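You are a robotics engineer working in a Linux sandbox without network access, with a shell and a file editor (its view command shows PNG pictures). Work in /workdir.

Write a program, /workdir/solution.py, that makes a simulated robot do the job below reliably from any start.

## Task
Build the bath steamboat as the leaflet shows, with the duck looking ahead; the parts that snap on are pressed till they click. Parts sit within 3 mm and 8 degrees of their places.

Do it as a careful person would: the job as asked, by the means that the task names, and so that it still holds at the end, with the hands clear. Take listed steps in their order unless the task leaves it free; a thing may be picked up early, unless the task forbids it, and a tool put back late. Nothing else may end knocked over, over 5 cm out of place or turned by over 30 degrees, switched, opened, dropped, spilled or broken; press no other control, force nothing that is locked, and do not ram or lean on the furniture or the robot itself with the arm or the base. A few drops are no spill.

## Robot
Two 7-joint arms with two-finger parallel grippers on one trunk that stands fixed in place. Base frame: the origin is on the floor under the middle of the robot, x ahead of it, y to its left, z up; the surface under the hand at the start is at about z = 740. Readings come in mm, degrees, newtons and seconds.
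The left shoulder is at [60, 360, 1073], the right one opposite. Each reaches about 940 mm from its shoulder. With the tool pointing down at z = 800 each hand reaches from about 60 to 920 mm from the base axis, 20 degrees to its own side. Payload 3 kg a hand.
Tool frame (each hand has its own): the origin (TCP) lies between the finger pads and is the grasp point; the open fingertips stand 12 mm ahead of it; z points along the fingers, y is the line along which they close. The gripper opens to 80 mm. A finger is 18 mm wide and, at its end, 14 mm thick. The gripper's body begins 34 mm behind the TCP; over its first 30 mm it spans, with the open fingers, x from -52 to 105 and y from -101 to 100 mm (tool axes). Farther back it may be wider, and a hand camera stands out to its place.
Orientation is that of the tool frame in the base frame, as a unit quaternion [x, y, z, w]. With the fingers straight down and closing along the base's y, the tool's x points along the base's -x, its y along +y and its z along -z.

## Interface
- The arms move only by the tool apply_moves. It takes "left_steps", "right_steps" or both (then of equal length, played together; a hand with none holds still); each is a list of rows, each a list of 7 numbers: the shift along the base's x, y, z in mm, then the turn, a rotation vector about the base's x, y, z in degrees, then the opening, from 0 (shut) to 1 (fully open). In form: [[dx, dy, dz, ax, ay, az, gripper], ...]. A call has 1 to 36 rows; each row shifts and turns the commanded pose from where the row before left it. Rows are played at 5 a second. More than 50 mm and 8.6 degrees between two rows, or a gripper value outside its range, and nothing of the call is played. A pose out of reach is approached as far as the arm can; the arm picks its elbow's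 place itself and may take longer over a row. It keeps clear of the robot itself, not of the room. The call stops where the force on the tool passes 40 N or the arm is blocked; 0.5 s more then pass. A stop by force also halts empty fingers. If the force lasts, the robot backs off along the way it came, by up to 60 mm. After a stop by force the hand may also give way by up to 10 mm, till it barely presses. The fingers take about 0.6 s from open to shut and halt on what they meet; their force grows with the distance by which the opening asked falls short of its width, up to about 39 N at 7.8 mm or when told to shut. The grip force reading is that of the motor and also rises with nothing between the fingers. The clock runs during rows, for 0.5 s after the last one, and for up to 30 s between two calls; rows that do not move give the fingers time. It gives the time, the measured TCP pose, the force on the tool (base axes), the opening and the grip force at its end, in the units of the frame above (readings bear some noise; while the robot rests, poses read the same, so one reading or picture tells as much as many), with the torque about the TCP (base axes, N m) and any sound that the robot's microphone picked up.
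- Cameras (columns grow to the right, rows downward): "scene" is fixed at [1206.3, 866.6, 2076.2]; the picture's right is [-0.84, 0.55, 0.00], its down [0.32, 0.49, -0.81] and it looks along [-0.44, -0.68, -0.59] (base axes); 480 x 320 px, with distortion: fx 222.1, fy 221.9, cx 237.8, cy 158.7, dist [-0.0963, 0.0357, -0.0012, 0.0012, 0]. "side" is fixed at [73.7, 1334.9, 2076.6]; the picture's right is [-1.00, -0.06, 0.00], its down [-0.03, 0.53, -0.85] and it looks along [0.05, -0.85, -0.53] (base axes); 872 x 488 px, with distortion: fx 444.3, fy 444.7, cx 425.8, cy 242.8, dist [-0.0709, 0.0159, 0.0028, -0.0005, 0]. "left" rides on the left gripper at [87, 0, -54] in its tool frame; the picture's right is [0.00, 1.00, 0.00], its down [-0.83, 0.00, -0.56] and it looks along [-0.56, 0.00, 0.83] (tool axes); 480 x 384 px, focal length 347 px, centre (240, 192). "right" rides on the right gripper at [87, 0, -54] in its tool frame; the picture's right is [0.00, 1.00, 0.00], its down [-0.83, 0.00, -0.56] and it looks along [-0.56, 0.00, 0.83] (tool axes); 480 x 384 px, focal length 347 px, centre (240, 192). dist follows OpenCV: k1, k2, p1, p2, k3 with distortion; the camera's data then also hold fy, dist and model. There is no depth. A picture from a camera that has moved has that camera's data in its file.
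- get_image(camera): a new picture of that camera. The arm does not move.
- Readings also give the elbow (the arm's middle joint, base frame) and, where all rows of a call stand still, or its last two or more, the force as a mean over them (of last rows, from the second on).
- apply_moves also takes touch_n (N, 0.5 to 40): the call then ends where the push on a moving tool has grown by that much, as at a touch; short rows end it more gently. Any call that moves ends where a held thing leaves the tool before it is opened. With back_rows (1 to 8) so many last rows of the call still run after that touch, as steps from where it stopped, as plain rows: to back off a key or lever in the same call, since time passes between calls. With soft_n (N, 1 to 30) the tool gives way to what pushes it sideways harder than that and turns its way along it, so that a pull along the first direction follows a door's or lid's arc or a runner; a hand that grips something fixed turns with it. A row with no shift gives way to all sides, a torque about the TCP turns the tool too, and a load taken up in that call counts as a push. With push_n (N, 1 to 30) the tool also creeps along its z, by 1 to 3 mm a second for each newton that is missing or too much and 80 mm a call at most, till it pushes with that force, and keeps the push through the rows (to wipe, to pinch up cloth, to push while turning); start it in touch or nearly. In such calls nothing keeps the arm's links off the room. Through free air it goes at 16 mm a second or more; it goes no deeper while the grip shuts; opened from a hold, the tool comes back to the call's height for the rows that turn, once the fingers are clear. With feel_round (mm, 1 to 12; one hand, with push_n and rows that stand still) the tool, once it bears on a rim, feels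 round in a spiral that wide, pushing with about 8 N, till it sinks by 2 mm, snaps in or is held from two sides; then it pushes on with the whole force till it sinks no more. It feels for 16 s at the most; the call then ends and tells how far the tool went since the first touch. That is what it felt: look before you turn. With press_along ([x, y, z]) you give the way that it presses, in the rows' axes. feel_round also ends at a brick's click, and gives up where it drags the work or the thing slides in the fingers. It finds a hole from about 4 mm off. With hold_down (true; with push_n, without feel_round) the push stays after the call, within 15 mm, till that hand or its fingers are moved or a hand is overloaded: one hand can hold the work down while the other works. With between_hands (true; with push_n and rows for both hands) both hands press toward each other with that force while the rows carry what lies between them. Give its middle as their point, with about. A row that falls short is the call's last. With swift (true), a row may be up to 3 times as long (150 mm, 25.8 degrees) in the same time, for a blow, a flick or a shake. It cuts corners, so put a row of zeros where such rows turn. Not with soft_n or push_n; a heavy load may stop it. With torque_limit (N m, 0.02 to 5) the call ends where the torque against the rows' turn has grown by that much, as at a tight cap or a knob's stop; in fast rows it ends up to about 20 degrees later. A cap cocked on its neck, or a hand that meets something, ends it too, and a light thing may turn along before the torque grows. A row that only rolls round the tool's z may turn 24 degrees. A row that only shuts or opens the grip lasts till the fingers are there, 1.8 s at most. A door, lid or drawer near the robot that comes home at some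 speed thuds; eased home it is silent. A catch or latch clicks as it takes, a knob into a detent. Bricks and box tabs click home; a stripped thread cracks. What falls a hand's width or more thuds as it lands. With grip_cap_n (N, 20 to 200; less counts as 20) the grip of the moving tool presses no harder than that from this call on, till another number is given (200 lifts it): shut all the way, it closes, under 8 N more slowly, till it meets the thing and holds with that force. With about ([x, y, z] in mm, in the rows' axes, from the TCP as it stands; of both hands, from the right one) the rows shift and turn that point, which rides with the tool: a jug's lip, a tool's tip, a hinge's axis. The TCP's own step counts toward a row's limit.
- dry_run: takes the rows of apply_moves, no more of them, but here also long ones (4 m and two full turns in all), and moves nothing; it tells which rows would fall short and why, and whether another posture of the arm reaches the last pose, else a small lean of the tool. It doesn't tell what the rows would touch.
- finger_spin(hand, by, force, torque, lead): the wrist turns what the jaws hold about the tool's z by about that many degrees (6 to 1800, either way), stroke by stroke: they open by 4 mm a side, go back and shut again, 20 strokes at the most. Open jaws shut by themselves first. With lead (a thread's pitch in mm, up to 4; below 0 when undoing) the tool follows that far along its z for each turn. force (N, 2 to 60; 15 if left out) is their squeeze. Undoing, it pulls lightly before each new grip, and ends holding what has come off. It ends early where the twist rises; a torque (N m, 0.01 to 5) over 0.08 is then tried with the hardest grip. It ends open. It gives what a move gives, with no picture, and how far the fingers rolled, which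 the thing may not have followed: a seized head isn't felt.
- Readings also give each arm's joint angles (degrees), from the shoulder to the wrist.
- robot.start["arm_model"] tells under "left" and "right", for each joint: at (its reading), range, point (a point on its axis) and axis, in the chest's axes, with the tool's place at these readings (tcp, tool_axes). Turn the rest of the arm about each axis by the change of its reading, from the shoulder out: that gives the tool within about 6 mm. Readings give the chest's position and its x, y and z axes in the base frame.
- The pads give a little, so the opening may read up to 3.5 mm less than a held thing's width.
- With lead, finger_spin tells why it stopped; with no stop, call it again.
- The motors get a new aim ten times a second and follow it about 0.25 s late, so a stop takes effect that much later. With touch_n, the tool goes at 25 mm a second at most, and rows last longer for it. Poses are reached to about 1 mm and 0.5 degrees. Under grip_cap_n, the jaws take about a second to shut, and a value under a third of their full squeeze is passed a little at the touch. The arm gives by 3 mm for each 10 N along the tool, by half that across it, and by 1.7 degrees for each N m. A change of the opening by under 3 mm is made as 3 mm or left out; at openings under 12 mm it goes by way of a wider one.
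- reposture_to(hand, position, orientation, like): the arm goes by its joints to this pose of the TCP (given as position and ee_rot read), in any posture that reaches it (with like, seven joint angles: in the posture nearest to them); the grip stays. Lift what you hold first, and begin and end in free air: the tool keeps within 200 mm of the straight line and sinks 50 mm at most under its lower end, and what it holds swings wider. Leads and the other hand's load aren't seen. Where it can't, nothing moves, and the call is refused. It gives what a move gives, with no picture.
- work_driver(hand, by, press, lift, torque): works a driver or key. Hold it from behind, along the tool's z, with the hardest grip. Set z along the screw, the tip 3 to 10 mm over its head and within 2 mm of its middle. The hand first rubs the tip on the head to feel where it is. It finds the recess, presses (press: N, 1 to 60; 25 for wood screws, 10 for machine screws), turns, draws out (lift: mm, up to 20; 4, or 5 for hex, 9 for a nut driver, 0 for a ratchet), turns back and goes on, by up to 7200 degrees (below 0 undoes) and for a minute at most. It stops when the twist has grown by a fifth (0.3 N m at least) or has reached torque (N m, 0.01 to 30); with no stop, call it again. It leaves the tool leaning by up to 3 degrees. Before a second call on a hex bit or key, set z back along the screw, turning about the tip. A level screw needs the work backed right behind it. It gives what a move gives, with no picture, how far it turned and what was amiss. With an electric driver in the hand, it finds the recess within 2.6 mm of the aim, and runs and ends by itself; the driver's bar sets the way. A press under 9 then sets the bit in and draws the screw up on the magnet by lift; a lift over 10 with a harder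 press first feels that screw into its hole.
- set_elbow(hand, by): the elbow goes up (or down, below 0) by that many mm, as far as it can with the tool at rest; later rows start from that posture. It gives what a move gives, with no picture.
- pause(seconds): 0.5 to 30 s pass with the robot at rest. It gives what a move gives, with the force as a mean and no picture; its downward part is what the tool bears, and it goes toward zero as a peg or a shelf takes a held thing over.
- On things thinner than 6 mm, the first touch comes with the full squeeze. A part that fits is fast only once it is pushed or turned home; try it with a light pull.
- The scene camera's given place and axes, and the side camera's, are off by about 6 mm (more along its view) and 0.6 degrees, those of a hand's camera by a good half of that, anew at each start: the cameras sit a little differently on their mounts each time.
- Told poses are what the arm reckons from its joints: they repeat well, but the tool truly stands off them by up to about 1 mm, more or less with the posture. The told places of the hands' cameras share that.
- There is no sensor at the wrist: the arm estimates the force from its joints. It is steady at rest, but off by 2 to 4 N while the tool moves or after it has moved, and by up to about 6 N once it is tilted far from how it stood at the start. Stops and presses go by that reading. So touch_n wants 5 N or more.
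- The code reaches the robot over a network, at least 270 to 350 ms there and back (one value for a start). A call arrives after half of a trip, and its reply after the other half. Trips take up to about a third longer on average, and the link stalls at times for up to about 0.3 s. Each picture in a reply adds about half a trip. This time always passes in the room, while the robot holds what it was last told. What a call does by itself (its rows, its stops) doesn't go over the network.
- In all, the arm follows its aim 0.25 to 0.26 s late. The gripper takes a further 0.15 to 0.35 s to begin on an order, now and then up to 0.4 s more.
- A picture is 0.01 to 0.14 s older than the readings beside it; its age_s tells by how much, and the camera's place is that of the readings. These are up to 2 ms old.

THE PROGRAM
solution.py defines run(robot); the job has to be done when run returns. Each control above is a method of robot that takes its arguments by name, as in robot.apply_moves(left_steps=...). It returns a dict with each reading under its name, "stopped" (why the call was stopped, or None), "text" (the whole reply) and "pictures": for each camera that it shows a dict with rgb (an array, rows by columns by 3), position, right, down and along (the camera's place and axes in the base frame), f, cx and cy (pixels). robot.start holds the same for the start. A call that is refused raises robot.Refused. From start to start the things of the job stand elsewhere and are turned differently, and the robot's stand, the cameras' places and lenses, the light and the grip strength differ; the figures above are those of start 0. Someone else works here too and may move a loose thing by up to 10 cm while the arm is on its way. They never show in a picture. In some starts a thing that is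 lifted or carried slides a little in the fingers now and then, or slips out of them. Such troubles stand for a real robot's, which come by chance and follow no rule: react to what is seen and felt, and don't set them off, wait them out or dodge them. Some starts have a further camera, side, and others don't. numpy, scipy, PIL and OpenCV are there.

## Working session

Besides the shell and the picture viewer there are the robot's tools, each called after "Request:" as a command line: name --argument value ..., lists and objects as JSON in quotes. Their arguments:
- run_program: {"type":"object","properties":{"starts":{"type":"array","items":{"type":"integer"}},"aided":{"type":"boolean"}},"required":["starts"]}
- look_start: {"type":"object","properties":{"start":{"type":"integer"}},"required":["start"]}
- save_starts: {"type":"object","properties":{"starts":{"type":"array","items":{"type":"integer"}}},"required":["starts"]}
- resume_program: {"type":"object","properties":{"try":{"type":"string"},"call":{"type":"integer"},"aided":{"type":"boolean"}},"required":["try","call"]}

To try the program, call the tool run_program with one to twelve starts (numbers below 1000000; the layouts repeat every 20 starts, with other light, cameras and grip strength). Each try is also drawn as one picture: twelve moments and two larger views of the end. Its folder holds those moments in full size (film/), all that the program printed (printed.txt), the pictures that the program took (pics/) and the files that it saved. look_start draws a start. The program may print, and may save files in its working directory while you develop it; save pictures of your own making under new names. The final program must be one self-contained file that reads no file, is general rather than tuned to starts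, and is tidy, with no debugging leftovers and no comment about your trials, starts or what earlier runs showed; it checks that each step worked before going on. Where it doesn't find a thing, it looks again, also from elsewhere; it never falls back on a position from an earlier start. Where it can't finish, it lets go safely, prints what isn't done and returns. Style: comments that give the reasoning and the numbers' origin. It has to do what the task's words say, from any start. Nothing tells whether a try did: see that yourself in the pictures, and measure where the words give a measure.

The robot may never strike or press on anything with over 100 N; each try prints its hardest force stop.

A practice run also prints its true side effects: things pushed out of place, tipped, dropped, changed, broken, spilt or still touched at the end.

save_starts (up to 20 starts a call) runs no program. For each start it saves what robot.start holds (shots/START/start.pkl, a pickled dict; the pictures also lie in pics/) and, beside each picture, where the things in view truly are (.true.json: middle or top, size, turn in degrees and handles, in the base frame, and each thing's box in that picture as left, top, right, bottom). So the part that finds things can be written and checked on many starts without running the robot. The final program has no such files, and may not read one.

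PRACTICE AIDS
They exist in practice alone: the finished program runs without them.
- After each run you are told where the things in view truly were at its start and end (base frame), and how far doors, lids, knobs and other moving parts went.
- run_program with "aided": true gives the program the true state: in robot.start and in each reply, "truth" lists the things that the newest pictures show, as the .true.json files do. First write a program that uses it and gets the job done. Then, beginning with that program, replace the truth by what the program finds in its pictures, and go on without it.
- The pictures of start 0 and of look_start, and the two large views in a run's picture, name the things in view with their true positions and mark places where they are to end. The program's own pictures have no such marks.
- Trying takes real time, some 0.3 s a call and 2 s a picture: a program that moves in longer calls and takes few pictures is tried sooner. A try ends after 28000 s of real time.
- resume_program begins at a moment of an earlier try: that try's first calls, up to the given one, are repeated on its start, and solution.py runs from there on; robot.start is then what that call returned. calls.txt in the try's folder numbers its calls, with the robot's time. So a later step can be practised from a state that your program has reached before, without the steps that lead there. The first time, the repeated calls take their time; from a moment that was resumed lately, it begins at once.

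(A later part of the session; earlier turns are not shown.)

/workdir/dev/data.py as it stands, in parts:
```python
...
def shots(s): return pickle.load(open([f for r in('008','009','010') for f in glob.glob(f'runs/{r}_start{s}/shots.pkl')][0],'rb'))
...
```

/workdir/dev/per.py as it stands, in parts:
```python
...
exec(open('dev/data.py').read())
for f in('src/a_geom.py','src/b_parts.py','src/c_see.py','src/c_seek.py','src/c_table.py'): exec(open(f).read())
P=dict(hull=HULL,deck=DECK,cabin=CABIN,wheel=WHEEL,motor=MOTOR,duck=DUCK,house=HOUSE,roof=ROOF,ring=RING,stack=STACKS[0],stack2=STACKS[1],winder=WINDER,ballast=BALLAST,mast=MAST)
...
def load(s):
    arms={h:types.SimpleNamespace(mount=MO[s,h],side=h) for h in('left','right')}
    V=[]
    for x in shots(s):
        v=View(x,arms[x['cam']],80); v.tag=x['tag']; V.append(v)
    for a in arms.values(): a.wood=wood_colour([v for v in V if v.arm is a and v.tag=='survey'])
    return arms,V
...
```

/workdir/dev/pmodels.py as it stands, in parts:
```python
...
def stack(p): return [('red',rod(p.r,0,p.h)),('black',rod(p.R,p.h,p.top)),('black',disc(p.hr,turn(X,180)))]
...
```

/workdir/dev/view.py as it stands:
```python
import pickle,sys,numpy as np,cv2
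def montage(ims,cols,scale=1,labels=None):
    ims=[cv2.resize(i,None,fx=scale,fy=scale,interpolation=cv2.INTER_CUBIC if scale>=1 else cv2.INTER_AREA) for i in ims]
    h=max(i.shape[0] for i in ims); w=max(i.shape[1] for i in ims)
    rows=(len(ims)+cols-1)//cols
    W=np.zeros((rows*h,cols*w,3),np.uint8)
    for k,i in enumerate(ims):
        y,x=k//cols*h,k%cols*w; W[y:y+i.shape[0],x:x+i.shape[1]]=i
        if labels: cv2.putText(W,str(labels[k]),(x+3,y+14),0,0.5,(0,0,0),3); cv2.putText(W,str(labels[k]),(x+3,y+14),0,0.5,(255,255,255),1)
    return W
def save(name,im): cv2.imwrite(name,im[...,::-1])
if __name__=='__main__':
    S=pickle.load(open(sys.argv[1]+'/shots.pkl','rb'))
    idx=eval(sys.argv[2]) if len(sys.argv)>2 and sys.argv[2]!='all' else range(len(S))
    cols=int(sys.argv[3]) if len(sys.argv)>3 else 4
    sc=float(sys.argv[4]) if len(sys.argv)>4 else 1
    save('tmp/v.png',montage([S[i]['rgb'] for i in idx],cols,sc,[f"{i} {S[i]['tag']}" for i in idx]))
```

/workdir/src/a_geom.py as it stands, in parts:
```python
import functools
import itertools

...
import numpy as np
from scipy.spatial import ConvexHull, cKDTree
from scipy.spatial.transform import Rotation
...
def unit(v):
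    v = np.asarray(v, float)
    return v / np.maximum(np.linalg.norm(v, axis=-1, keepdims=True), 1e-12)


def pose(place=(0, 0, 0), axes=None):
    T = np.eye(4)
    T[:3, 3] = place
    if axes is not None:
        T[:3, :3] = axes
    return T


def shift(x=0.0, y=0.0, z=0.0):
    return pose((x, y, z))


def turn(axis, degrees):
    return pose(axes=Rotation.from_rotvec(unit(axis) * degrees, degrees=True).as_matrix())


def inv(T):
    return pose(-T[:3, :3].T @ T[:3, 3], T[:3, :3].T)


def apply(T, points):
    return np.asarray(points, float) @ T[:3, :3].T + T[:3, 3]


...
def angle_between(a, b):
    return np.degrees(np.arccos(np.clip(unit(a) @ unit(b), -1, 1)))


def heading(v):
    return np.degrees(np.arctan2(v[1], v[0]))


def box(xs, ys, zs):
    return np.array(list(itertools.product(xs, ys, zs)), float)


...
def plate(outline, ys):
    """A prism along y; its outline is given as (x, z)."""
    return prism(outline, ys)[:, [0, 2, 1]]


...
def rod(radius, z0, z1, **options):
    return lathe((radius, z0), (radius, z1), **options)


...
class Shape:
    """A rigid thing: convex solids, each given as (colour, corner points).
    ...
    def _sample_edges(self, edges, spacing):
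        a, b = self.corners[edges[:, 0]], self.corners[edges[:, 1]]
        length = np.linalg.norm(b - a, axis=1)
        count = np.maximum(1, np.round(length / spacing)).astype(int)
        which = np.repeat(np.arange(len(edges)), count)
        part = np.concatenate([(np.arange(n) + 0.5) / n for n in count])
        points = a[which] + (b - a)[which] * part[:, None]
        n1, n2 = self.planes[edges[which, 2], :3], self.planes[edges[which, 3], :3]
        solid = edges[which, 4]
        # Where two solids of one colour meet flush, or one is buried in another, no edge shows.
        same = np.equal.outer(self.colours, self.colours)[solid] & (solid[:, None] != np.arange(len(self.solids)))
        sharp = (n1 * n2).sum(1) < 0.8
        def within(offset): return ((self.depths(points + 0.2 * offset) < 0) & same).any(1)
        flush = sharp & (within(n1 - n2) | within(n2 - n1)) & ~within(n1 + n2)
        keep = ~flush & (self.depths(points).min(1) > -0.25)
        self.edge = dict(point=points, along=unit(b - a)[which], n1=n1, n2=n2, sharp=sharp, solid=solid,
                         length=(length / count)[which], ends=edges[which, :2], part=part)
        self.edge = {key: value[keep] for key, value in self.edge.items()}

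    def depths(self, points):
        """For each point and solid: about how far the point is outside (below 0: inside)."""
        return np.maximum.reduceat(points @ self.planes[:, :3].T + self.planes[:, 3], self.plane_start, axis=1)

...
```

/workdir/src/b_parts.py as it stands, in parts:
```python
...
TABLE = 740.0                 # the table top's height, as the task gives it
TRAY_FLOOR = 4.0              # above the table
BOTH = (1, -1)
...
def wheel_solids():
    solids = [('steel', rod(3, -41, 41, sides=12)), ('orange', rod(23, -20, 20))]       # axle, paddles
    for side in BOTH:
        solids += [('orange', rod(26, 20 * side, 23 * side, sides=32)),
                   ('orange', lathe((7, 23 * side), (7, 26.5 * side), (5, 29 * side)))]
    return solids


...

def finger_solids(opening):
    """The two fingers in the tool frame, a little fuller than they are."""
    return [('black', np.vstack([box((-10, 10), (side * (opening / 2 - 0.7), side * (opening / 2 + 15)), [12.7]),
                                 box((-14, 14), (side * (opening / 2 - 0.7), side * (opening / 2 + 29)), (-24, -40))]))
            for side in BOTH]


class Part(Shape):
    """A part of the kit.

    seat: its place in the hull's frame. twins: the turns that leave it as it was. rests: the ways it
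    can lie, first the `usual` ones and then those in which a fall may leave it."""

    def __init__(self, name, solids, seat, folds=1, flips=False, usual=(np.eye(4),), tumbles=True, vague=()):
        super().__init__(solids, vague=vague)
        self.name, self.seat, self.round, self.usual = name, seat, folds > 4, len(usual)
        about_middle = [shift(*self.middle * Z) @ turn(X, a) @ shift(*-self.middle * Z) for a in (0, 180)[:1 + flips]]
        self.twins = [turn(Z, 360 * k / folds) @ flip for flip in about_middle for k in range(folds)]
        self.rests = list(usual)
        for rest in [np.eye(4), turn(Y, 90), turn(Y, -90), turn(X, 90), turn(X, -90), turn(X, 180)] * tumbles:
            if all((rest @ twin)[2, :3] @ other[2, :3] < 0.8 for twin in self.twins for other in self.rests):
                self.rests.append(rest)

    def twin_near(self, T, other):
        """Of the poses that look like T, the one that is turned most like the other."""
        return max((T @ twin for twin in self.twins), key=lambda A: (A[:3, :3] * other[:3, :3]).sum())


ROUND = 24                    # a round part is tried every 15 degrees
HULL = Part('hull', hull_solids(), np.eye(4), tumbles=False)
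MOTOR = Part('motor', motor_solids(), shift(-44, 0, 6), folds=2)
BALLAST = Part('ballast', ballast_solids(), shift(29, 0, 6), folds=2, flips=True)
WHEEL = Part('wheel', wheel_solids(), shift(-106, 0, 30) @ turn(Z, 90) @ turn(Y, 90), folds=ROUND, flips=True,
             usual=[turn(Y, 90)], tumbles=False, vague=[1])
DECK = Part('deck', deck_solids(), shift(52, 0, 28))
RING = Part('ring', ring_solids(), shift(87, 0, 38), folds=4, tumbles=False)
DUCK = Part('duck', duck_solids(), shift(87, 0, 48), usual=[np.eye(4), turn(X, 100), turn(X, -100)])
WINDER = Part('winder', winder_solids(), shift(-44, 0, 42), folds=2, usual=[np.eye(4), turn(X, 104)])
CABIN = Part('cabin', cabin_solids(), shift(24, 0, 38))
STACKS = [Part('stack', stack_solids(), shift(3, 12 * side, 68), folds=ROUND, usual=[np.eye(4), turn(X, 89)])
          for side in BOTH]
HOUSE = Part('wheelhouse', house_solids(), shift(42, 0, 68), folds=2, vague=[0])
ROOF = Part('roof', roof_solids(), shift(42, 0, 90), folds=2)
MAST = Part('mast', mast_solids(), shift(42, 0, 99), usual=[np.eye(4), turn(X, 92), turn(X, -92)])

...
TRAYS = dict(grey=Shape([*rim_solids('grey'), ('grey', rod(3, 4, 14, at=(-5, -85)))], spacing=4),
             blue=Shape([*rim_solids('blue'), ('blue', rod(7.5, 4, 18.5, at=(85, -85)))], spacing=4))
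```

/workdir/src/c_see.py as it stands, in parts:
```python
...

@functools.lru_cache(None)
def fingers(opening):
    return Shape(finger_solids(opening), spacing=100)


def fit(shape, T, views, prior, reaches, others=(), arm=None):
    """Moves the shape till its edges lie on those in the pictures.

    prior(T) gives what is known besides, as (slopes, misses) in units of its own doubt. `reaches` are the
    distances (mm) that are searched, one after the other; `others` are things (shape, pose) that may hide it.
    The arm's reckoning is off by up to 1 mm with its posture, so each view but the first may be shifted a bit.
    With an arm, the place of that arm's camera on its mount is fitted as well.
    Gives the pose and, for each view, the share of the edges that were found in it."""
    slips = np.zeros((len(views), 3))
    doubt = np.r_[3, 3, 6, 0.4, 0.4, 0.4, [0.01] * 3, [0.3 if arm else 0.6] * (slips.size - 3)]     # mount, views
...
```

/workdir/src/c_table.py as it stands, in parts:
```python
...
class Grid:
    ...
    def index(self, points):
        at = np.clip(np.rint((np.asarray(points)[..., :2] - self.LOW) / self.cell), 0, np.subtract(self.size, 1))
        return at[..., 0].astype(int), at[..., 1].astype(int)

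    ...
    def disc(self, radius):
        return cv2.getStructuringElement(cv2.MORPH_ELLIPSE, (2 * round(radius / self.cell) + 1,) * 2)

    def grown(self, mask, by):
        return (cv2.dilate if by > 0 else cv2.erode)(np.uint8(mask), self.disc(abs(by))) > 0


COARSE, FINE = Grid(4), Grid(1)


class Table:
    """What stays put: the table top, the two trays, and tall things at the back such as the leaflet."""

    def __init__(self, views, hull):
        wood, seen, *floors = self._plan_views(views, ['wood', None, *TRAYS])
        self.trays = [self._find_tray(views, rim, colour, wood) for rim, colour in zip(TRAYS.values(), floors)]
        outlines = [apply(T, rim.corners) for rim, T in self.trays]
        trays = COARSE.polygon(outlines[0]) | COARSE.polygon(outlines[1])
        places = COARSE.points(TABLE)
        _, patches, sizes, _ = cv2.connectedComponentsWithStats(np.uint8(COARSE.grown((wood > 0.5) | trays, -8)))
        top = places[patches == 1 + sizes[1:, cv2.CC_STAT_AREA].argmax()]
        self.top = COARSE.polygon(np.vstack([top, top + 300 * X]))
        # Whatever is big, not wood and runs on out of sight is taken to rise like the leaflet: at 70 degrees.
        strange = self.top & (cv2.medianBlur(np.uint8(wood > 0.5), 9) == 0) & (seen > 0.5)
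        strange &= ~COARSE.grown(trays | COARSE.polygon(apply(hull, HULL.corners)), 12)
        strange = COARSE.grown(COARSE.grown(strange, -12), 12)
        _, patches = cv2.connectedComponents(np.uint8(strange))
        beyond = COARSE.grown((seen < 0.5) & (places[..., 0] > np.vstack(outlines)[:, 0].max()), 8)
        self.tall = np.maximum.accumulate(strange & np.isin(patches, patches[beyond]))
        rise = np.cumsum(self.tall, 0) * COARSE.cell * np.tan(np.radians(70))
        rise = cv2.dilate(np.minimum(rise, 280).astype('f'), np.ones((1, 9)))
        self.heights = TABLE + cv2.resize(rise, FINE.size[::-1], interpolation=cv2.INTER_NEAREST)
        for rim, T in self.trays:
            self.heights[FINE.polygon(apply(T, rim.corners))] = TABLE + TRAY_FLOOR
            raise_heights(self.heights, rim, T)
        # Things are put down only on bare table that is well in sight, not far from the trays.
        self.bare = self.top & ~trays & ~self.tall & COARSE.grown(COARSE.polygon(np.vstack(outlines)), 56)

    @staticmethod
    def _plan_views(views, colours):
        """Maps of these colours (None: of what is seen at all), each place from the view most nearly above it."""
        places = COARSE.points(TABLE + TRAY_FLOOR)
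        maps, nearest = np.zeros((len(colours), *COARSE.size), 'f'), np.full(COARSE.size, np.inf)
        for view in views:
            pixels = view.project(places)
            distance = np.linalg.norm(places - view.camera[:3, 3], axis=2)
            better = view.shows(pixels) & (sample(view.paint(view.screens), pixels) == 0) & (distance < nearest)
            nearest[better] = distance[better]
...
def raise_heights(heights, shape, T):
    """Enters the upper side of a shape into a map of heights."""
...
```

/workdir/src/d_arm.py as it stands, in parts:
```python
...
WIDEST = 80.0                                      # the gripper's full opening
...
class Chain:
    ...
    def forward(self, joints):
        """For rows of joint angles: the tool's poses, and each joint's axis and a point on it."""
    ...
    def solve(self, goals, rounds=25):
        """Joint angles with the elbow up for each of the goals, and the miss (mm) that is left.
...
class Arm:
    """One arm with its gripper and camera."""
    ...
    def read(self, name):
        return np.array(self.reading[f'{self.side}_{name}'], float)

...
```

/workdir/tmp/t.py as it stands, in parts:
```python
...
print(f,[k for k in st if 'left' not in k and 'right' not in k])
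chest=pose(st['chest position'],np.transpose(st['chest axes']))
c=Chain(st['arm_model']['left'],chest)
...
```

```bash
cd /workdir && python3 - <<'E'
import re
p='src/a_geom.py'; s=open(p).read()
s=s.replace("""        self.edge = dict(point=points, along=unit(b - a)[which], n1=n1, n2=n2, sharp=sharp, solid=solid,
                         length=(length / count)[which], ends=edges[which, :2], part=part)
""","""        self.edge = dict(point=points, along=unit(b - a)[which], n1=n1, n2=n2, sharp=sharp,
                         length=(length / count)[which])
""")
s=s.replace("""    def depths(self, points):""",'''    @functools.lru_cache(None)
    def skin(self, spacing):
        """Points all over the surface, about `spacing` apart; corners come first and so are kept."""
        points = [self.corners]
        for solid in self.solids:
            for triangle in solid[ConvexHull(solid).simplices]:
                steps = int(2 * np.ptp(triangle, axis=0).max() / spacing) + 1
                i, j = np.tril_indices(steps + 1)
                points.append(np.c_[j, i - j, steps - i] @ triangle / steps)
        points = np.vstack(points)
        points = points[np.unique(np.round(points / spacing), axis=0, return_index=True)[1]]
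        return points[self.depths(points).min(1) > -0.5]

    def depths(self, points):''')
s=s.replace("from scipy.spatial import ConvexHull, cKDTree","from scipy.spatial import ConvexHull").replace("import functools\n","import collections\nimport functools\n")
s=s.replace('''    return np.degrees(np.arccos(np.clip(unit(a) @ unit(b), -1, 1)))''','''    return np.degrees(np.arccos(np.clip((unit(a) * unit(b)).sum(-1), -1, 1)))''')
open(p,'w').write(s)

p='src/b_parts.py'; s=open(p).read()
a=s.index("def finger_solids"); b=s.index("class Part")
s=s[:a]+s[b:]
s=s.replace("WHEEL = Part('wheel', wheel_solids(), shift(-106, 0, 30) @ turn(Z, 90) @ turn(Y, 90), folds=ROUND, flips=True,\n             usual=[turn(Y, 90)]","WHEEL = Part('wheel', wheel_solids(), shift(-106, 0, 30) @ turn(X, 90), folds=ROUND, flips=True,\n             usual=[turn(X, 90)]")
s=s.replace("turn(X, 89)]","turn(X, 90)]").replace("turn(X, 92), turn(X, -92)","turn(X, 95), turn(X, -95)")
s+='''
# The leaflet's steps. Each part goes onto a host, which it overlaps by `depth` mm once it is home.
Step = collections.namedtuple('Step', 'host depth snaps')
STEPS = {MOTOR: Step(HULL, 7, False), BALLAST: Step(HULL, 4.5, False), WHEEL: Step(HULL, 13, False),
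         DECK: Step(HULL, 6, True), RING: Step(DECK, 21, False), DUCK: Step(DECK, 11, True),
         WINDER: Step(MOTOR, 10, True), CABIN: Step(DECK, 11, True), **dict.fromkeys(STACKS, Step(CABIN, 11, True)),
         HOUSE: Step(CABIN, 7, True), ROOF: Step(HOUSE, 6, True), MAST: Step(ROOF, 14.7, True)}

# Where the pads can take each part: a point between them, the line they close along (None: any line across z),
# the width there, a cost for second choices, and how far the point is moved toward the hand.
Hold = collections.namedtuple('Hold', 'point across width cost lead', defaults=(0, 0))
HOLDS = {HULL: [Hold((-13.4, 0, 28), X, 3.1)],
         MOTOR: [Hold((0, 0, 20), Y, 32), Hold((0, 0, 20), X, 38, 0.5)],
         BALLAST: [Hold((0, 0, 8), Y, 20, lead=4), Hold((0, 0, 8), X, 50, 1, lead=4), Hold((0, 0, 8), Z, 16, 2, lead=4)],
         WHEEL: [Hold((0, 0, 0), Z, 46, lead=21)],
         DECK: [Hold((-12, 0, 18), Y, 39.2)],
         RING: [Hold((0, 0, 5), None, 36.6)],
         DUCK: [Hold((-1, 0, 15.4), Y, 27.2), Hold((-1, 0, 15.4), X, 36, 0.5), Hold((5, 0, 20.3), Z, 40.6, 2)],
         WINDER: [Hold((0, 0, 20), Y, 5), Hold((0, 0, 20), X, 34.2, 0.5), Hold((0, 0, 4), None, 13.8, 1.5)],
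         CABIN: [Hold((0, 0, 25), Y, 46), Hold((0, 0, 25), X, 70, 2)],
         **dict.fromkeys(STACKS, [Hold((0, 0, 22), None, 17.2), Hold((0, 0, 21.9), Z, 43.8, 1.5, lead=5)]),
         HOUSE: [Hold((0, 0, 24), Y, 34), Hold((0, 0, 24), X, 28)],
         ROOF: [Hold((0, 0, 8), X, 33.8), Hold((0, 0, 8), Y, 41.8), Hold((0, 0, 19), None, 15.8, 0.5)],
         MAST: [Hold((0, 0, 24), None, 12.8), Hold((0, 0, 42), Y, 6), Hold((0, 0, 34.8), Z, 69.5, 2, lead=1.5)]}


# The gripper in the tool frame, as its cameras show it and within the bounds that the task gives.
def finger_solids(opening, fuller=0.0):
    inner, tip, base = opening / 2 - fuller, 9 + fuller, 12 + fuller
    return [('black', np.vstack([box((-tip, tip), (side * inner, side * (opening / 2 + 14 + fuller)), [12 + fuller]),
                                 box((-base, base), (side * inner, side * (opening / 2 + 26 + fuller)), (-25, -36))]))
            for side in BOTH]


FINGERS = Shape(finger_solids(0))
PALM = Shape([('white', box((-20, 20), (-101, 101), (-34, -100))), ('black', box((-52, -20), (-18, 18), (-46, -81))),
              ('black', plate([(74, -62), (90, -51), (107, -69), (90, -85), (74, -85)], (-15, 15))),      # camera
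              ('black', box((20, 80), (-15, 15), (-64, -85))), ('white', rod(46, -100, -220, sides=16))], spacing=50)
'''
open(p,'w').write(s)

p='src/c_see.py'; s=open(p).read()
s=s.replace("Shape(finger_solids(opening), spacing=100)","Shape(finger_solids(opening, fuller=1), spacing=100)")
open(p,'w').write(s)

p='src/c_table.py'; s=open(p).read()
old=s[s.index("        self.heights = TABLE + cv2.resize"):s.index("    @staticmethod\n    def _plan_views")]
new='''        before = ~np.maximum.accumulate(COARSE.grown(self.top, 20)) & self.top.any(0)       # the air at the near edge
        self.ground = FINE.taken_from(TABLE + TRAY_FLOOR * trays - 200 * before)
        self.heights = self.ground + FINE.taken_from(rise)
        for rim, T in self.trays:
            raise_heights(self.heights, rim, T)
        # How far each place is from the edge of what was seen of the table.
        self.inland = COARSE.distance_to(~self.top | self.tall | (cv2.medianBlur(np.uint8(seen > 0.5), 5) == 0))

'''
s=s.replace(old,new)
s=s.replace('''        return (cv2.dilate if by > 0 else cv2.erode)(np.uint8(mask), self.disc(abs(by))) > 0
''','''        return (cv2.dilate if by > 0 else cv2.erode)(np.uint8(mask), self.disc(abs(by))) > 0

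    def distance_to(self, mask):
        return self.cell * cv2.distanceTransform(np.uint8(~mask), cv2.DIST_L2, 5)

    def taken_from(self, other):
        """A map from the other grid, in this one."""
        return cv2.resize(other.astype('f'), self.size[::-1], interpolation=cv2.INTER_NEAREST)
''')
open(p,'w').write(s)
E
cat > src/e_plan.py <<'E'


# ======================================================================================
# Planning: which arm takes a part how, and where it puts it. Choices are ranked by costs
# that stand for risk: 0 is comfortable, 3 is about as risky as one more regrasp.
# ======================================================================================

REGRASP = 3.0
BACK = 62.0                   # from this far back along the tool's z, the camera has the grasp point in mid-picture
LOOSE = 3.0                   # a part is let go this far over its seat if it is to be pressed home with a new grip

# Where on the pad (x, z) the part is met. Near the floor only the pad's lowest corner gets down to it.
ON_PAD = np.array([(0, z) for z in (-4, 0, 3, 5.5, 7.5, 9, 10)] + [
    (side * x, z) for side in BOTH for x, z in ((3, 2), (3, 5.5), (3, 8), (5, 5.5), (5, 7.5), (5, 9), (6.5, 7), (6.5, 9.5))])

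Leg = collections.namedtuple('Leg', 'cost arm grip width goal kind')


def excess(value, unit_of_cost):
    return (np.maximum(value, 0) / unit_of_cost) ** 2


def grips_for(part, T):
    """All grips on a part, as records: the tool's pose in the part's frame, the width, the cost, and the
    number of the aim, which grips share if they differ only in the place on the pad."""
    level = heading(np.cross(T[2, :3], Z))          # this line across a round part is level as it lies now
    pitches = np.array([turn(Y, pitch) for pitch in np.arange(0, 360, 7.5)])
    margin = np.minimum(9 - abs(ON_PAD[:, 0]), 12 - ON_PAD[:, 1])
    grips, count = [], itertools.count()
    for hold in HOLDS[part]:
        lines = ([turn(Z, angle)[:3, 0] for angle in [*range(0, 360, 15), level, level + 180]]
                 if hold.across is None else [hold.across, -hold.across])
        backs = np.array([shift(-x, 0, -z - hold.lead) for x, z in ON_PAD])
        for line_ in lines:
            along = X if line_[2] else -Z
            for aim in pose(hold.point, np.c_[np.cross(line_, along), line_, along]) @ pitches:
                x, y, z = (apply(inv(aim), part.skin(2.5)) - backs[:, None, :3, 3]).transpose(2, 0, 1)
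                beyond = abs(y) - hold.width / 2
                at_finger = (beyond > 0.8) & (beyond < 35) & (z < 13) & (abs(x) < np.interp(z, (-25, 12), (13, 10)))
                at_palm = (z < -43) | (z < -31) & (abs(x) < 23)
                number = next(count)
                grips += [(aim @ backs[k], hold.width, hold.cost + excess(8 - margin[k], 4), number)
                          for k in np.flatnonzero(~(at_finger | at_palm).any(1))]
    return np.rec.array(grips, dtype=[('pose', 'd', (4, 4)), ('width', 'd'), ('cost', 'd'), ('aim', 'i')])


class Room:
    """What stands on the table, as maps of heights with ever wider margins round the things."""
    MARGINS = (1.5, 3, 6, 12)
    GAPS = {2: 1.2, 4: 0.3, 7: 0}                   # between an open finger and the part, with their costs

    def __init__(self, table, things):
        self.table, heights = table, table.heights.copy()
        for shape, T in things:
            raise_heights(heights, shape, T)
        standing = np.where(heights > table.ground, heights, 0)
        self.free = COARSE.distance_to(COARSE.taken_from(cv2.dilate(standing, FINE.disc(2))) > 0)
        self.maps = np.array([np.maximum(table.ground + 0.3, cv2.dilate(standing, FINE.disc(margin)) + min(margin, 3) * 0.7)
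                              for margin in self.MARGINS], 'f')
        self.wide = cv2.dilate(COARSE.taken_from(self.maps[-1]), COARSE.disc(40))

    def headroom(self, tools, cloud, maps, openings=None):
        """For each map and each of the tool's poses: how far the cloud's lowest point is above the map."""
        result = np.zeros((len(maps), len(tools)))
        for first in range(0, len(tools), 500):
            some = slice(first, first + 500)
            points = np.repeat(cloud[None].astype('f'), len(tools[some]), axis=0)
            if openings is not None:
                points[..., 1] += np.where(cloud[:, 1] < 0, -0.5, 0.5) * openings[some, None]
            points = points @ tools[some, :3, :3].transpose(0, 2, 1).astype('f') + tools[some, None, :3, 3].astype('f')
            at = np.ravel_multi_index(FINE.index(points), FINE.size)
            result[:, some] = [(points[..., 2] - heights.take(at)).min(1) for heights in maps]
        return result

    def finger_costs(self, tools, widths):
        """The cost of having the fingers round a part at these poses, and the best opening to come and go with."""
        costs, worst = [], np.zeros(len(tools))
        for gap_, cost in self.GAPS.items():
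            ok = np.isfinite(worst) & (widths + 2 * gap_ <= WIDEST)
            tight = self.headroom(tools[ok], FINGER_CLOUD, self.maps, widths[ok] + 2 * gap_) < 0
            worst[~ok] = np.inf
            worst[ok] = np.maximum(worst[ok], np.select(tight, [np.inf, 2, 0.5, 0.1]))
            costs.append(worst + cost)
        return np.min(costs, axis=0), widths + 2 * np.array(list(self.GAPS))[np.argmin(costs, axis=0)]

    def palm_costs(self, tools):
        """The cost of having the rest of the hand at these poses and on the way there."""
        tight = [self.headroom(tools @ shift(z=-back), PALM.skin(10), self.maps[2:]) < 3 for back in (0, BACK / 2)]
        return np.select(np.any(tight, axis=0), [np.inf, 0.7])

    def arm_costs(self, arm, tools):
        """The cost of reaching these poses: the arm is soft when nearly straight (elbow at 27 degrees)."""
        costs = np.full(len(tools), np.inf)
        near_enough = np.linalg.norm(tools[:, :3, 3] - 200 * tools[:, :3, 2] - arm.chain.shoulder, axis=1) < 830
        if near_enough.any():
            joints, miss = arm.chain.solve(tools[near_enough])
            wrist = arm.chain.forward(joints)[2][:, 4]
            spare = np.array([arm.chain.room(joints), joints[:, 3] - 27, wrist[:, 2] - self.wide[COARSE.index(wrist)]])
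            cost = excess(np.subtract([[25], [45], [110]], spare), np.array([[10], [20], [20]])).sum(0)
            possible = (miss < 1) & (spare > [[6], [9], [75]]).all(0)
            costs[near_enough] = np.where(possible, cost + excess(25 - joints[:, 5], 20), np.inf)
        return costs

    def costs(self, arms, places, grips):
        """The cost of holding a part, for each arm, each place of the part and each grip."""
        costs = np.full((len(arms), len(places), len(grips)), np.inf)
        # The fingers close along a fairly level line and point more or less down.
        upward = np.einsum('pi,gij->jpg', places[:, 2, :3], grips.pose[:, :3, :3])
        place, grip = np.nonzero((abs(upward[1]) < 0.35) & (upward[2] < -0.25))
        tools = places[place] @ grips.pose[grip]
        _, some, same = np.unique(np.c_[place, grips.aim[grip]], axis=0, return_index=True, return_inverse=True)
        reach = np.array([self.arm_costs(arm, tools[some])[same.ravel()] for arm in arms])
        cost = np.where(np.isfinite(reach).any(0), excess(angle_between(tools[:, :3, 2], -Z), 45), np.inf)
        ok = np.isfinite(cost)
        cost[ok] += self.finger_costs(tools[ok], grips.width[grip[ok]])[0]
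        ok = np.isfinite(cost)
        cost[ok] += self.palm_costs(tools[ok])
        costs[:, place, grip] = reach + cost
        return costs

    def spots(self, shoulder, count=3):
        """Places on the table or a tray with much room round them, within easy reach."""
        places = COARSE.points(0)
        places[..., 2] = COARSE.taken_from(self.table.ground)
        score = (excess(100 - self.free, 25) + excess(100 - self.table.inland, 20)
                 + excess(np.linalg.norm((places - shoulder)[..., :2], axis=2) - 600, 70))
        score[(self.free < 40) | (self.table.inland < 45)] = np.inf
        found = []
        while len(found) < count and np.isfinite(score.min()):
            found.append(places.reshape(-1, 3)[score.argmin()])
            score[np.linalg.norm(places - found[-1], axis=2) < 80] = np.inf
        return found


FINGER_CLOUD = np.vstack([(Shape(finger_solids(0)[:1]).skin(4) + 0.01 * Y) * [1, side, 1] for side in BOTH])


def thinned(costs, grips, most=150):
    """The numbers of the cheapest grips, no more than three for each aim."""
    taken, order = collections.Counter(), []
    for k in np.argsort(costs)[:np.isfinite(costs).sum()]:
        taken[grips.aim[k]] += 1
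        if taken[grips.aim[k]] <= 3:
            order.append(k)
    return np.array(order[:most], int)


def laid(part, rest, spot, yaw):
    """The pose of a part that lies on this spot."""
    T = turn(Z, yaw) @ rest @ shift(*-part.middle)
    return shift(*spot) @ shift(z=-apply(T, part.corners)[:, 2].min()) @ T


class Planner:
    """Finds the next leg for a part at T. `failed` lists the legs that did not work from here."""

    def __init__(self, room, arms, part, T, failed=()):
        self.room, self.arms, self.part, self.start = room, arms, part, T
        self.grips = grips_for(part, T)
        self.pick = room.costs(arms, T[None], self.grips)[:, 0] + self.grips.cost
        for leg in failed:
            alike = (self.grips.pose[:, :3, :3] * leg.grip[:3, :3]).sum((1, 2)) > 2.9
            self.pick[arms.index(leg.arm), alike] += REGRASP / 2
        self.open = thinned(self.pick.min(0), self.grips, 300)

    def best(self, goals, costs, kinds):
        """The cheapest leg, given the costs from each goal on (for each arm, goal and open grip)."""
        costs = costs + self.pick[:, None, self.open]
        if not np.isfinite(costs).any():
            return Leg(np.inf, *[None] * 5)
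        arm, goal, grip = np.unravel_index(costs.argmin(), costs.shape)
        grip = self.grips[self.open[grip]]
        return Leg(costs.min(), self.arms[arm], grip.pose, grip.width, goals[goal], kinds[goal])

    def to_any(self, goals, values):
        """The best leg to one of these places on the table, which have the given costs."""
        costs = self.room.costs(self.arms, goals, self.grips[self.open]) + values[:, None]
        return self.best(goals, costs, ['table'] * len(goals))

    def onto(self, seat, grips, loosely):
        """The ways to end on the boat with these grips: (goals, costs, kinds)."""
        part = self.part
        goals = np.array([seat @ twin for twin in part.twins])
        kinds = ['seat'] * len(goals)
        if loosely and STEPS[part].snaps:
            # A part with one round peg or hole goes on at any heading, to be turned once it is held from above.
            yaws = range(0, 360, 15) if part in (DUCK, WINDER, MAST) else []
            goals = np.array([*goals, *shift(z=LOOSE) @ np.array([seat @ turn(Z, yaw) for yaw in yaws] or goals)])
            kinds += ['loose'] * (len(goals) - len(kinds))
        loose = np.equal(kinds, 'loose')[:, None]
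        upward = np.einsum('pi,gij->jpg', goals[:, 2, :3], grips.pose[:, :3, :3])
        # A leaning hand swerves under load, and a camera that looks from below can't tell where the seat is.
        lean = np.degrees(np.arccos(np.clip(-upward[2], -1, 1)))
        extra = np.where(loose, REGRASP, excess(lean, 12 if STEPS[part].snaps else 25)) + excess(-upward[0], 0.5)
        return goals, self.room.costs(self.arms, goals, grips) + extra, kinds

    def toward(self, seat, loosely=True):
        """Straight onto the boat, or first to a place on the table from which that goes much better."""
        part, room = self.part, self.room
        leg = self.best(*self.onto(seat, self.grips[self.open], loosely))
        shoulder = min((arm.chain.shoulder for arm in self.arms), key=lambda at: np.linalg.norm(at - self.start[:3, 3]))
        spots = room.spots(shoulder)
        for number, rest in enumerate(part.rests):
            toll = REGRASP * (1.5 if number < part.usual else 3)
            if not spots or leg.cost < toll + REGRASP or part is MAST and abs(rest[2, 2]) > 0.5:
                continue
            places = np.array([laid(part, rest, spot, yaw) for spot in spots for yaw in range(0, 360, 30)])
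            put = room.costs(self.arms, places, self.grips[self.open]) + toll
            if self.best(places, put, [''] * len(places)).cost < leg.cost:
                sample_ = room.costs(self.arms, places[:12:4], self.grips).min((0, 1)) + self.grips.cost
                onward = self.grips[thinned(sample_, self.grips)]
                finish = self.onto(seat, onward, True)[1].min(1) + onward.cost
                values = (room.costs(self.arms, places, onward) + finish[:, None]).min((0, 2), initial=np.inf)
                leg = min(leg, self.best(places, put + values[:, None], ['table'] * len(places)), key=lambda leg: leg.cost)
        return leg


def berths(room, arms, places):
    """Places for the hull with their costs, the best first; and the cost of the place where it is.

    Each seat should be in easy reach of the arm that is nearer to its part. The boat grows 170 mm
    tall, so it should keep a hand's half width from the parts that go on late."""
    hull = places[HULL]
    poses = np.array([hull] + [shift(x, y, TABLE) @ turn(Z, yaw) for yaw in range(0, 360, 15)
                               for x in range(540, 800, 20) for y in range(-240, 241, 20)])
    outline = COARSE.index(HULL.skin(15) @ poses[:, :3, :3].transpose(0, 2, 1) + poses[:, None, :3, 3])
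    free, inland = room.free[outline].min(1), room.table.inland[outline].min(1)
    costs = excess(35 - free, 12) + excess(70 - inland, 20)
    for part in STEPS:
        lies = apply(places[part], part.middle)
        shoulder = min((arm.chain.shoulder for arm in arms), key=lambda at: np.linalg.norm(at - lies))
        seats = (poses @ part.seat)[:, :2, 3]
        costs += excess(np.linalg.norm(seats - shoulder[:2], axis=1) - 660, 120)
        costs += excess(140 - np.linalg.norm(poses[:, :2, 3] - lies[:2], axis=1), 40)
    stay, costs = costs[0], np.where((free > 12) & (inland > 30), costs, np.inf)
    best = np.argsort(costs)[:40]
    return poses[best], costs[best], stay
E
sed -i '/^FINGERS = Shape/d' src/b_parts.py
cat > dev/t_plan.py <<'E'
exec(open('dev/per.py').read())
for f in('src/d_arm.py','src/e_plan.py'): exec(open(f).read())
from multiprocessing import Pool
cv2.setNumThreads(1)
st=pickle.load(open('shots/0/start.pkl','rb')); rb=types.SimpleNamespace(start=st)
ARMS=[Arm(rb,'left'),Arm(rb,'right')]
F=pickle.load(open('tmp/found.pkl','rb'))
def table_of(s):
    f=f'tmp/table{s}.pkl'
    if not os.path.exists(f):
        arms,V=load(s); SV=[v for v in V if v.tag=='survey']; t=Table(SV,F[s]['hull']); d=dict(t.__dict__); d['trays']=[T for _,T in t.trays]; pickle.dump(d,open(f,'wb'))
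    t=Table.__new__(Table); t.__dict__=pickle.load(open(f,'rb')); t.trays=list(zip(TRAYS.values(),t.trays)); return t
def show(part,T,leg):
    if not np.isfinite(leg.cost): return f'{part.name} NONE'
    a,b=T@leg.grip,leg.goal@leg.grip; sg=lambda t:np.sign(t[2,0]+1e-3)*angle_between(t[:3,2],-Z)
    return f"{part.name[:7]}:{leg.arm.side[0]} {leg.kind} c{leg.cost:.1f} w{leg.width:.0f} {sg(a):.0f}>{sg(b):.0f}"
def simulate(tb,places):
    out=[]; t0=time.time()
    room=Room(tb,[(p,T) for p,T in places.items() if p is not HULL])
    goals,vals,stay=berths(room,ARMS,places)
    leg=Planner(room,ARMS,HULL,places[HULL]).to_any(goals,vals)
    out.append(f'stay {stay:.1f} best {vals[0]:.1f} '+show(HULL,places[HULL],leg)+(f' {leg.goal[:2,3]} {heading(leg.goal[:3,0]):.0f}' if leg.arm else ''))
    if leg.cost<stay: places[HULL]=leg.goal
    for part in STEPS:
        seat=places[HULL]@part.seat; room=Room(tb,[(p,T) for p,T in places.items() if p is not part]); loosely=True
        for k in range(4):
            leg=Planner(room,ARMS,part,places[part]).toward(seat,loosely); out.append(show(part,places[part],leg))
            if leg.kind in('seat',None): break
            places[part]=leg.goal; loosely=leg.kind!='loose'
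        places[part]=seat
    return out,time.time()-t0
def one(s):
    return s,*simulate(table_of(s),{P[n]:T for n,T in F[s].items()})
if __name__=='__main__':
    with Pool(2) as pool:
        for s,out,t in pool.imap(one,eval(sys.argv[1])): print(s,f'({t:.0f}s)',' | '.join(out),flush=True)
E
export OMP_NUM_THREADS=1 OPENBLAS_NUM_THREADS=1; time python3 dev/t_plan.py "[0,4]"
```

```text
0 (27s) stay 17.4 best 1.1 hull:r table c1.1 w3 0>0 [640. -20.] -120 | motor NONE | ballast:l table c8.8 w50 0>0 | ballast:l seat c3.3 w20 0>0 | wheel:l seat c0.1 w46 -0>0 | deck:l seat c0.1 w39 -0>0 | ring:r seat c2.4 w37 8>8 | duck:r loose c8.4 w36 -27>75 | duck:l seat c0.6 w27 0>0 | winder NONE | cabin:l seat c0.0 w46 0>0 | stack:r table c13.5 w17 -30>-30 | stack:r loose c6.1 w17 -15>75 | stack:l seat c0.1 w17 0>0 | stack:r table c13.2 w44 -15>-15 | stack:r loose c6.0 w17 -30>60 | stack:l seat c0.2 w17 0>0 | wheelho:r seat c0.1 w34 -0>0 | roof:r seat c0.6 w42 -0>0 | mast NONE
4 (18s) stay 20.0 best 3.1 hull:r table c3.1 w3 -0>0 [660. -80.] -90 | motor NONE | ballast:l table c9.0 w50 1>0 | ballast:l seat c3.5 w20 0>0 | wheel:l seat c0.5 w46 0>0 | deck:l seat c0.4 w39 0>0 | ring:r seat c2.3 w37 -7>-8 | duck NONE | winder:l seat c0.1 w5 -0>0 | cabin:l seat c4.8 w46 16>15 | stack NONE | stack:r loose c6.0 w17 -30>60 | stack:l seat c0.2 w17 0>0 | wheelho:r seat c0.0 w34 1>0 | roof:r seat c0.6 w16 0>0 | mast NONE
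real	0m29.638s
user	0m47.150s
sys	0m0.699s
```

```bash
cd /workdir && cat dev/e2.py | head -20; ls runs/004_start0/pics | grep png; python3 - <<'E'
import cv2,glob,sys
sys.path.insert(0,'dev')
from view import *
ims=[cv2.imread(f)[...,::-1] for f in sorted(glob.glob('runs/004_start0/pics/*.png')) if ('left' in f or 'right' in f) and '000' not in f]
save('tmp/v.png',montage(ims[:6],3,1.0))
E
```

```text
def run(robot):
    b=Bot(robot)
    # left hand shows itself to the right camera
    b.go('left',[600,80,1000],DOWN)
    R=Rz(90)@Ry(-56)@DOWN
    for tgt,d in (([600,80,1060],330),):
        b.go('right',cam_pose(tgt,R,d),R); b.look('right','hand side')
    for yaw in (45,90,135):
        b.go('left',[600,80,1000],Rz(yaw)@DOWN); b.look('right','hand %d'%yaw)
    for yaw in (0,-45,-90):
        b.go('left',[600,80,1000],Rz(yaw)@DOWN); b.look('right','hand %d'%yaw)
    b.go('left',[600,80,1000],DOWN,g=0); b.go('left',[600,80,1000],DOWN,g=0)
    b.go('right',cam_pose([600,80,1020],R,240),R); b.look('right','close'); b.look('left','shut')
    b.go('left',[600,30,1000],Rz(90)@DOWN,g=0.25); b.look('right','close'); b.look('left','20mm')
    b.go('left',[600,80,1000],Rz(90)@DOWN,g=0.5); b.look('right','close'); b.look('left','40mm')
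    b.go('left',[600,80,1000],Rx(-60)@DOWN,g=1); b.look('right','under')
    b.save()
000_left.png
000_right.png
000_scene.png
000_side.png
003_right.png
006_right.png
008_right.png
011_right.png
014_right.png
016_right.png
019_right.png
024_right.png
025_left.png
027_right.png
028_left.png
031_right.png
032_left.png
035_right.png
```

View /workdir/tmp/v.png

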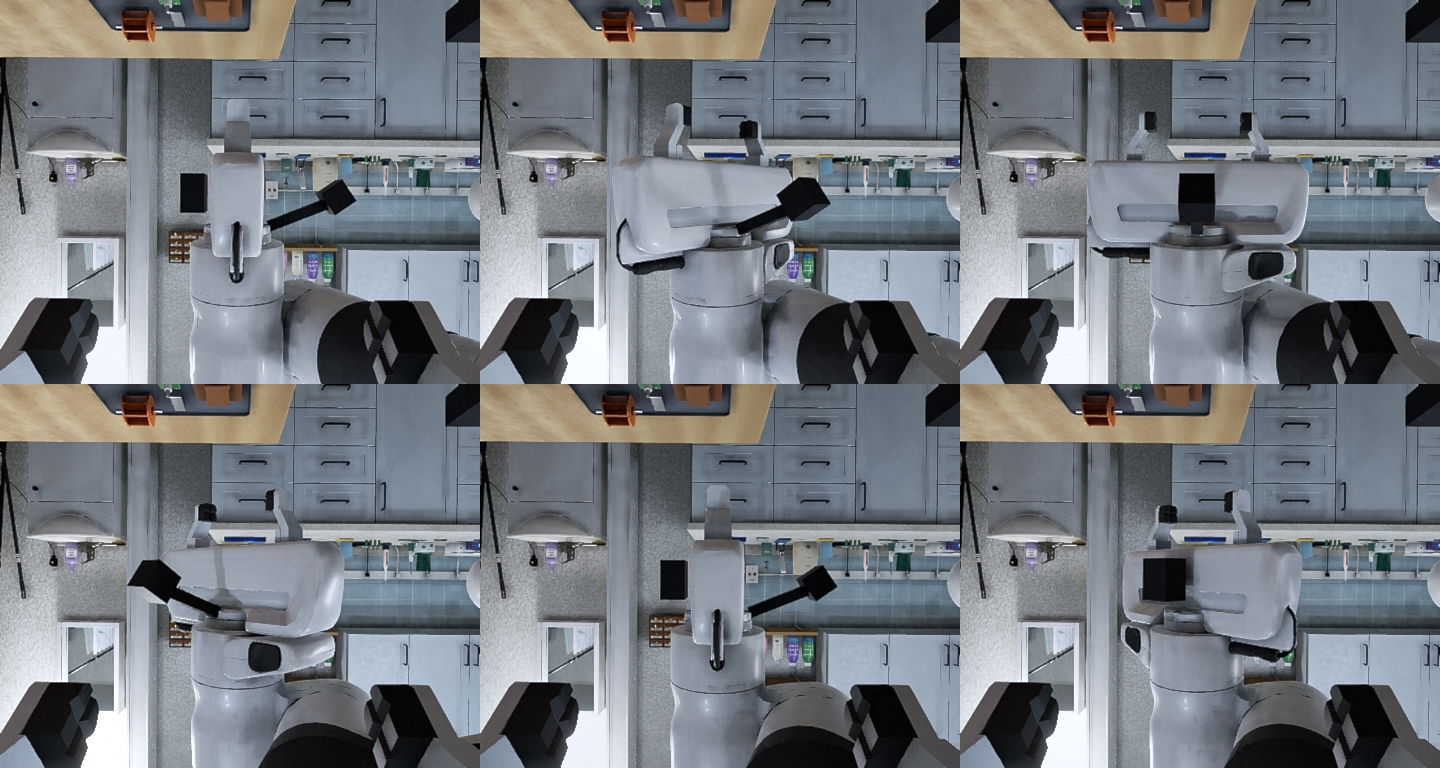

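```bash
cd /workdir && python3 - <<'E'
import cv2,glob,sys,json
sys.path.insert(0,'dev')
from view import *
exec(open('src/a_geom.py').read())
S=pickle.load(open('runs/004_start0/shots.pkl','rb'))
print([(s['tag'],list(s)) for s in S][-8:-7])
ims=[]
for k,(T,w,plane) in ((7,(shift(600,80,1000)@pose(axes=np.diag([-1.,1,-1])),0,'x')),(11,(shift(600,80,1000)@turn(Z,90)@pose(axes=np.diag([-1.,1,-1])),40,'y'))):
    s=S[k]; R=np.array([s['right'],s['down'],s['along']])
    g=np.mgrid[25:-50:-1/9,-45:45:1/9]; z,u=g
    pts=np.stack([u*(plane=='x'),u*(plane=='y'),z],-1)
    c=(apply(T,pts)-s['position'])@R.T; px=c[...,:2]/c[...,2:]*s['f']+[s['cx']-.5,s['cy']-.5]
    im=cv2.remap(s['rgb'],px.astype('f'),None,cv2.INTER_CUBIC)
    for v in range(-40,41,10): im[:,int((v+45)*9)]=(255,0,0); 
    for v in range(-40,21,10): im[int((25-v)*9)]=(255,0,0); cv2.putText(im,str(v),(2,int((25-v)*9)),0,.5,(255,255,0))
    ims.append(im)
save('tmp/v.png',montage(ims,2,1.0))
E
```

```text
[('hand -90', ['position', 'right', 'down', 'along', 'f', 'cx', 'cy', 'age_s', 'rgb', 'tag', 'cam', 'truth', 'pose', 'width', 'joints'])]
```

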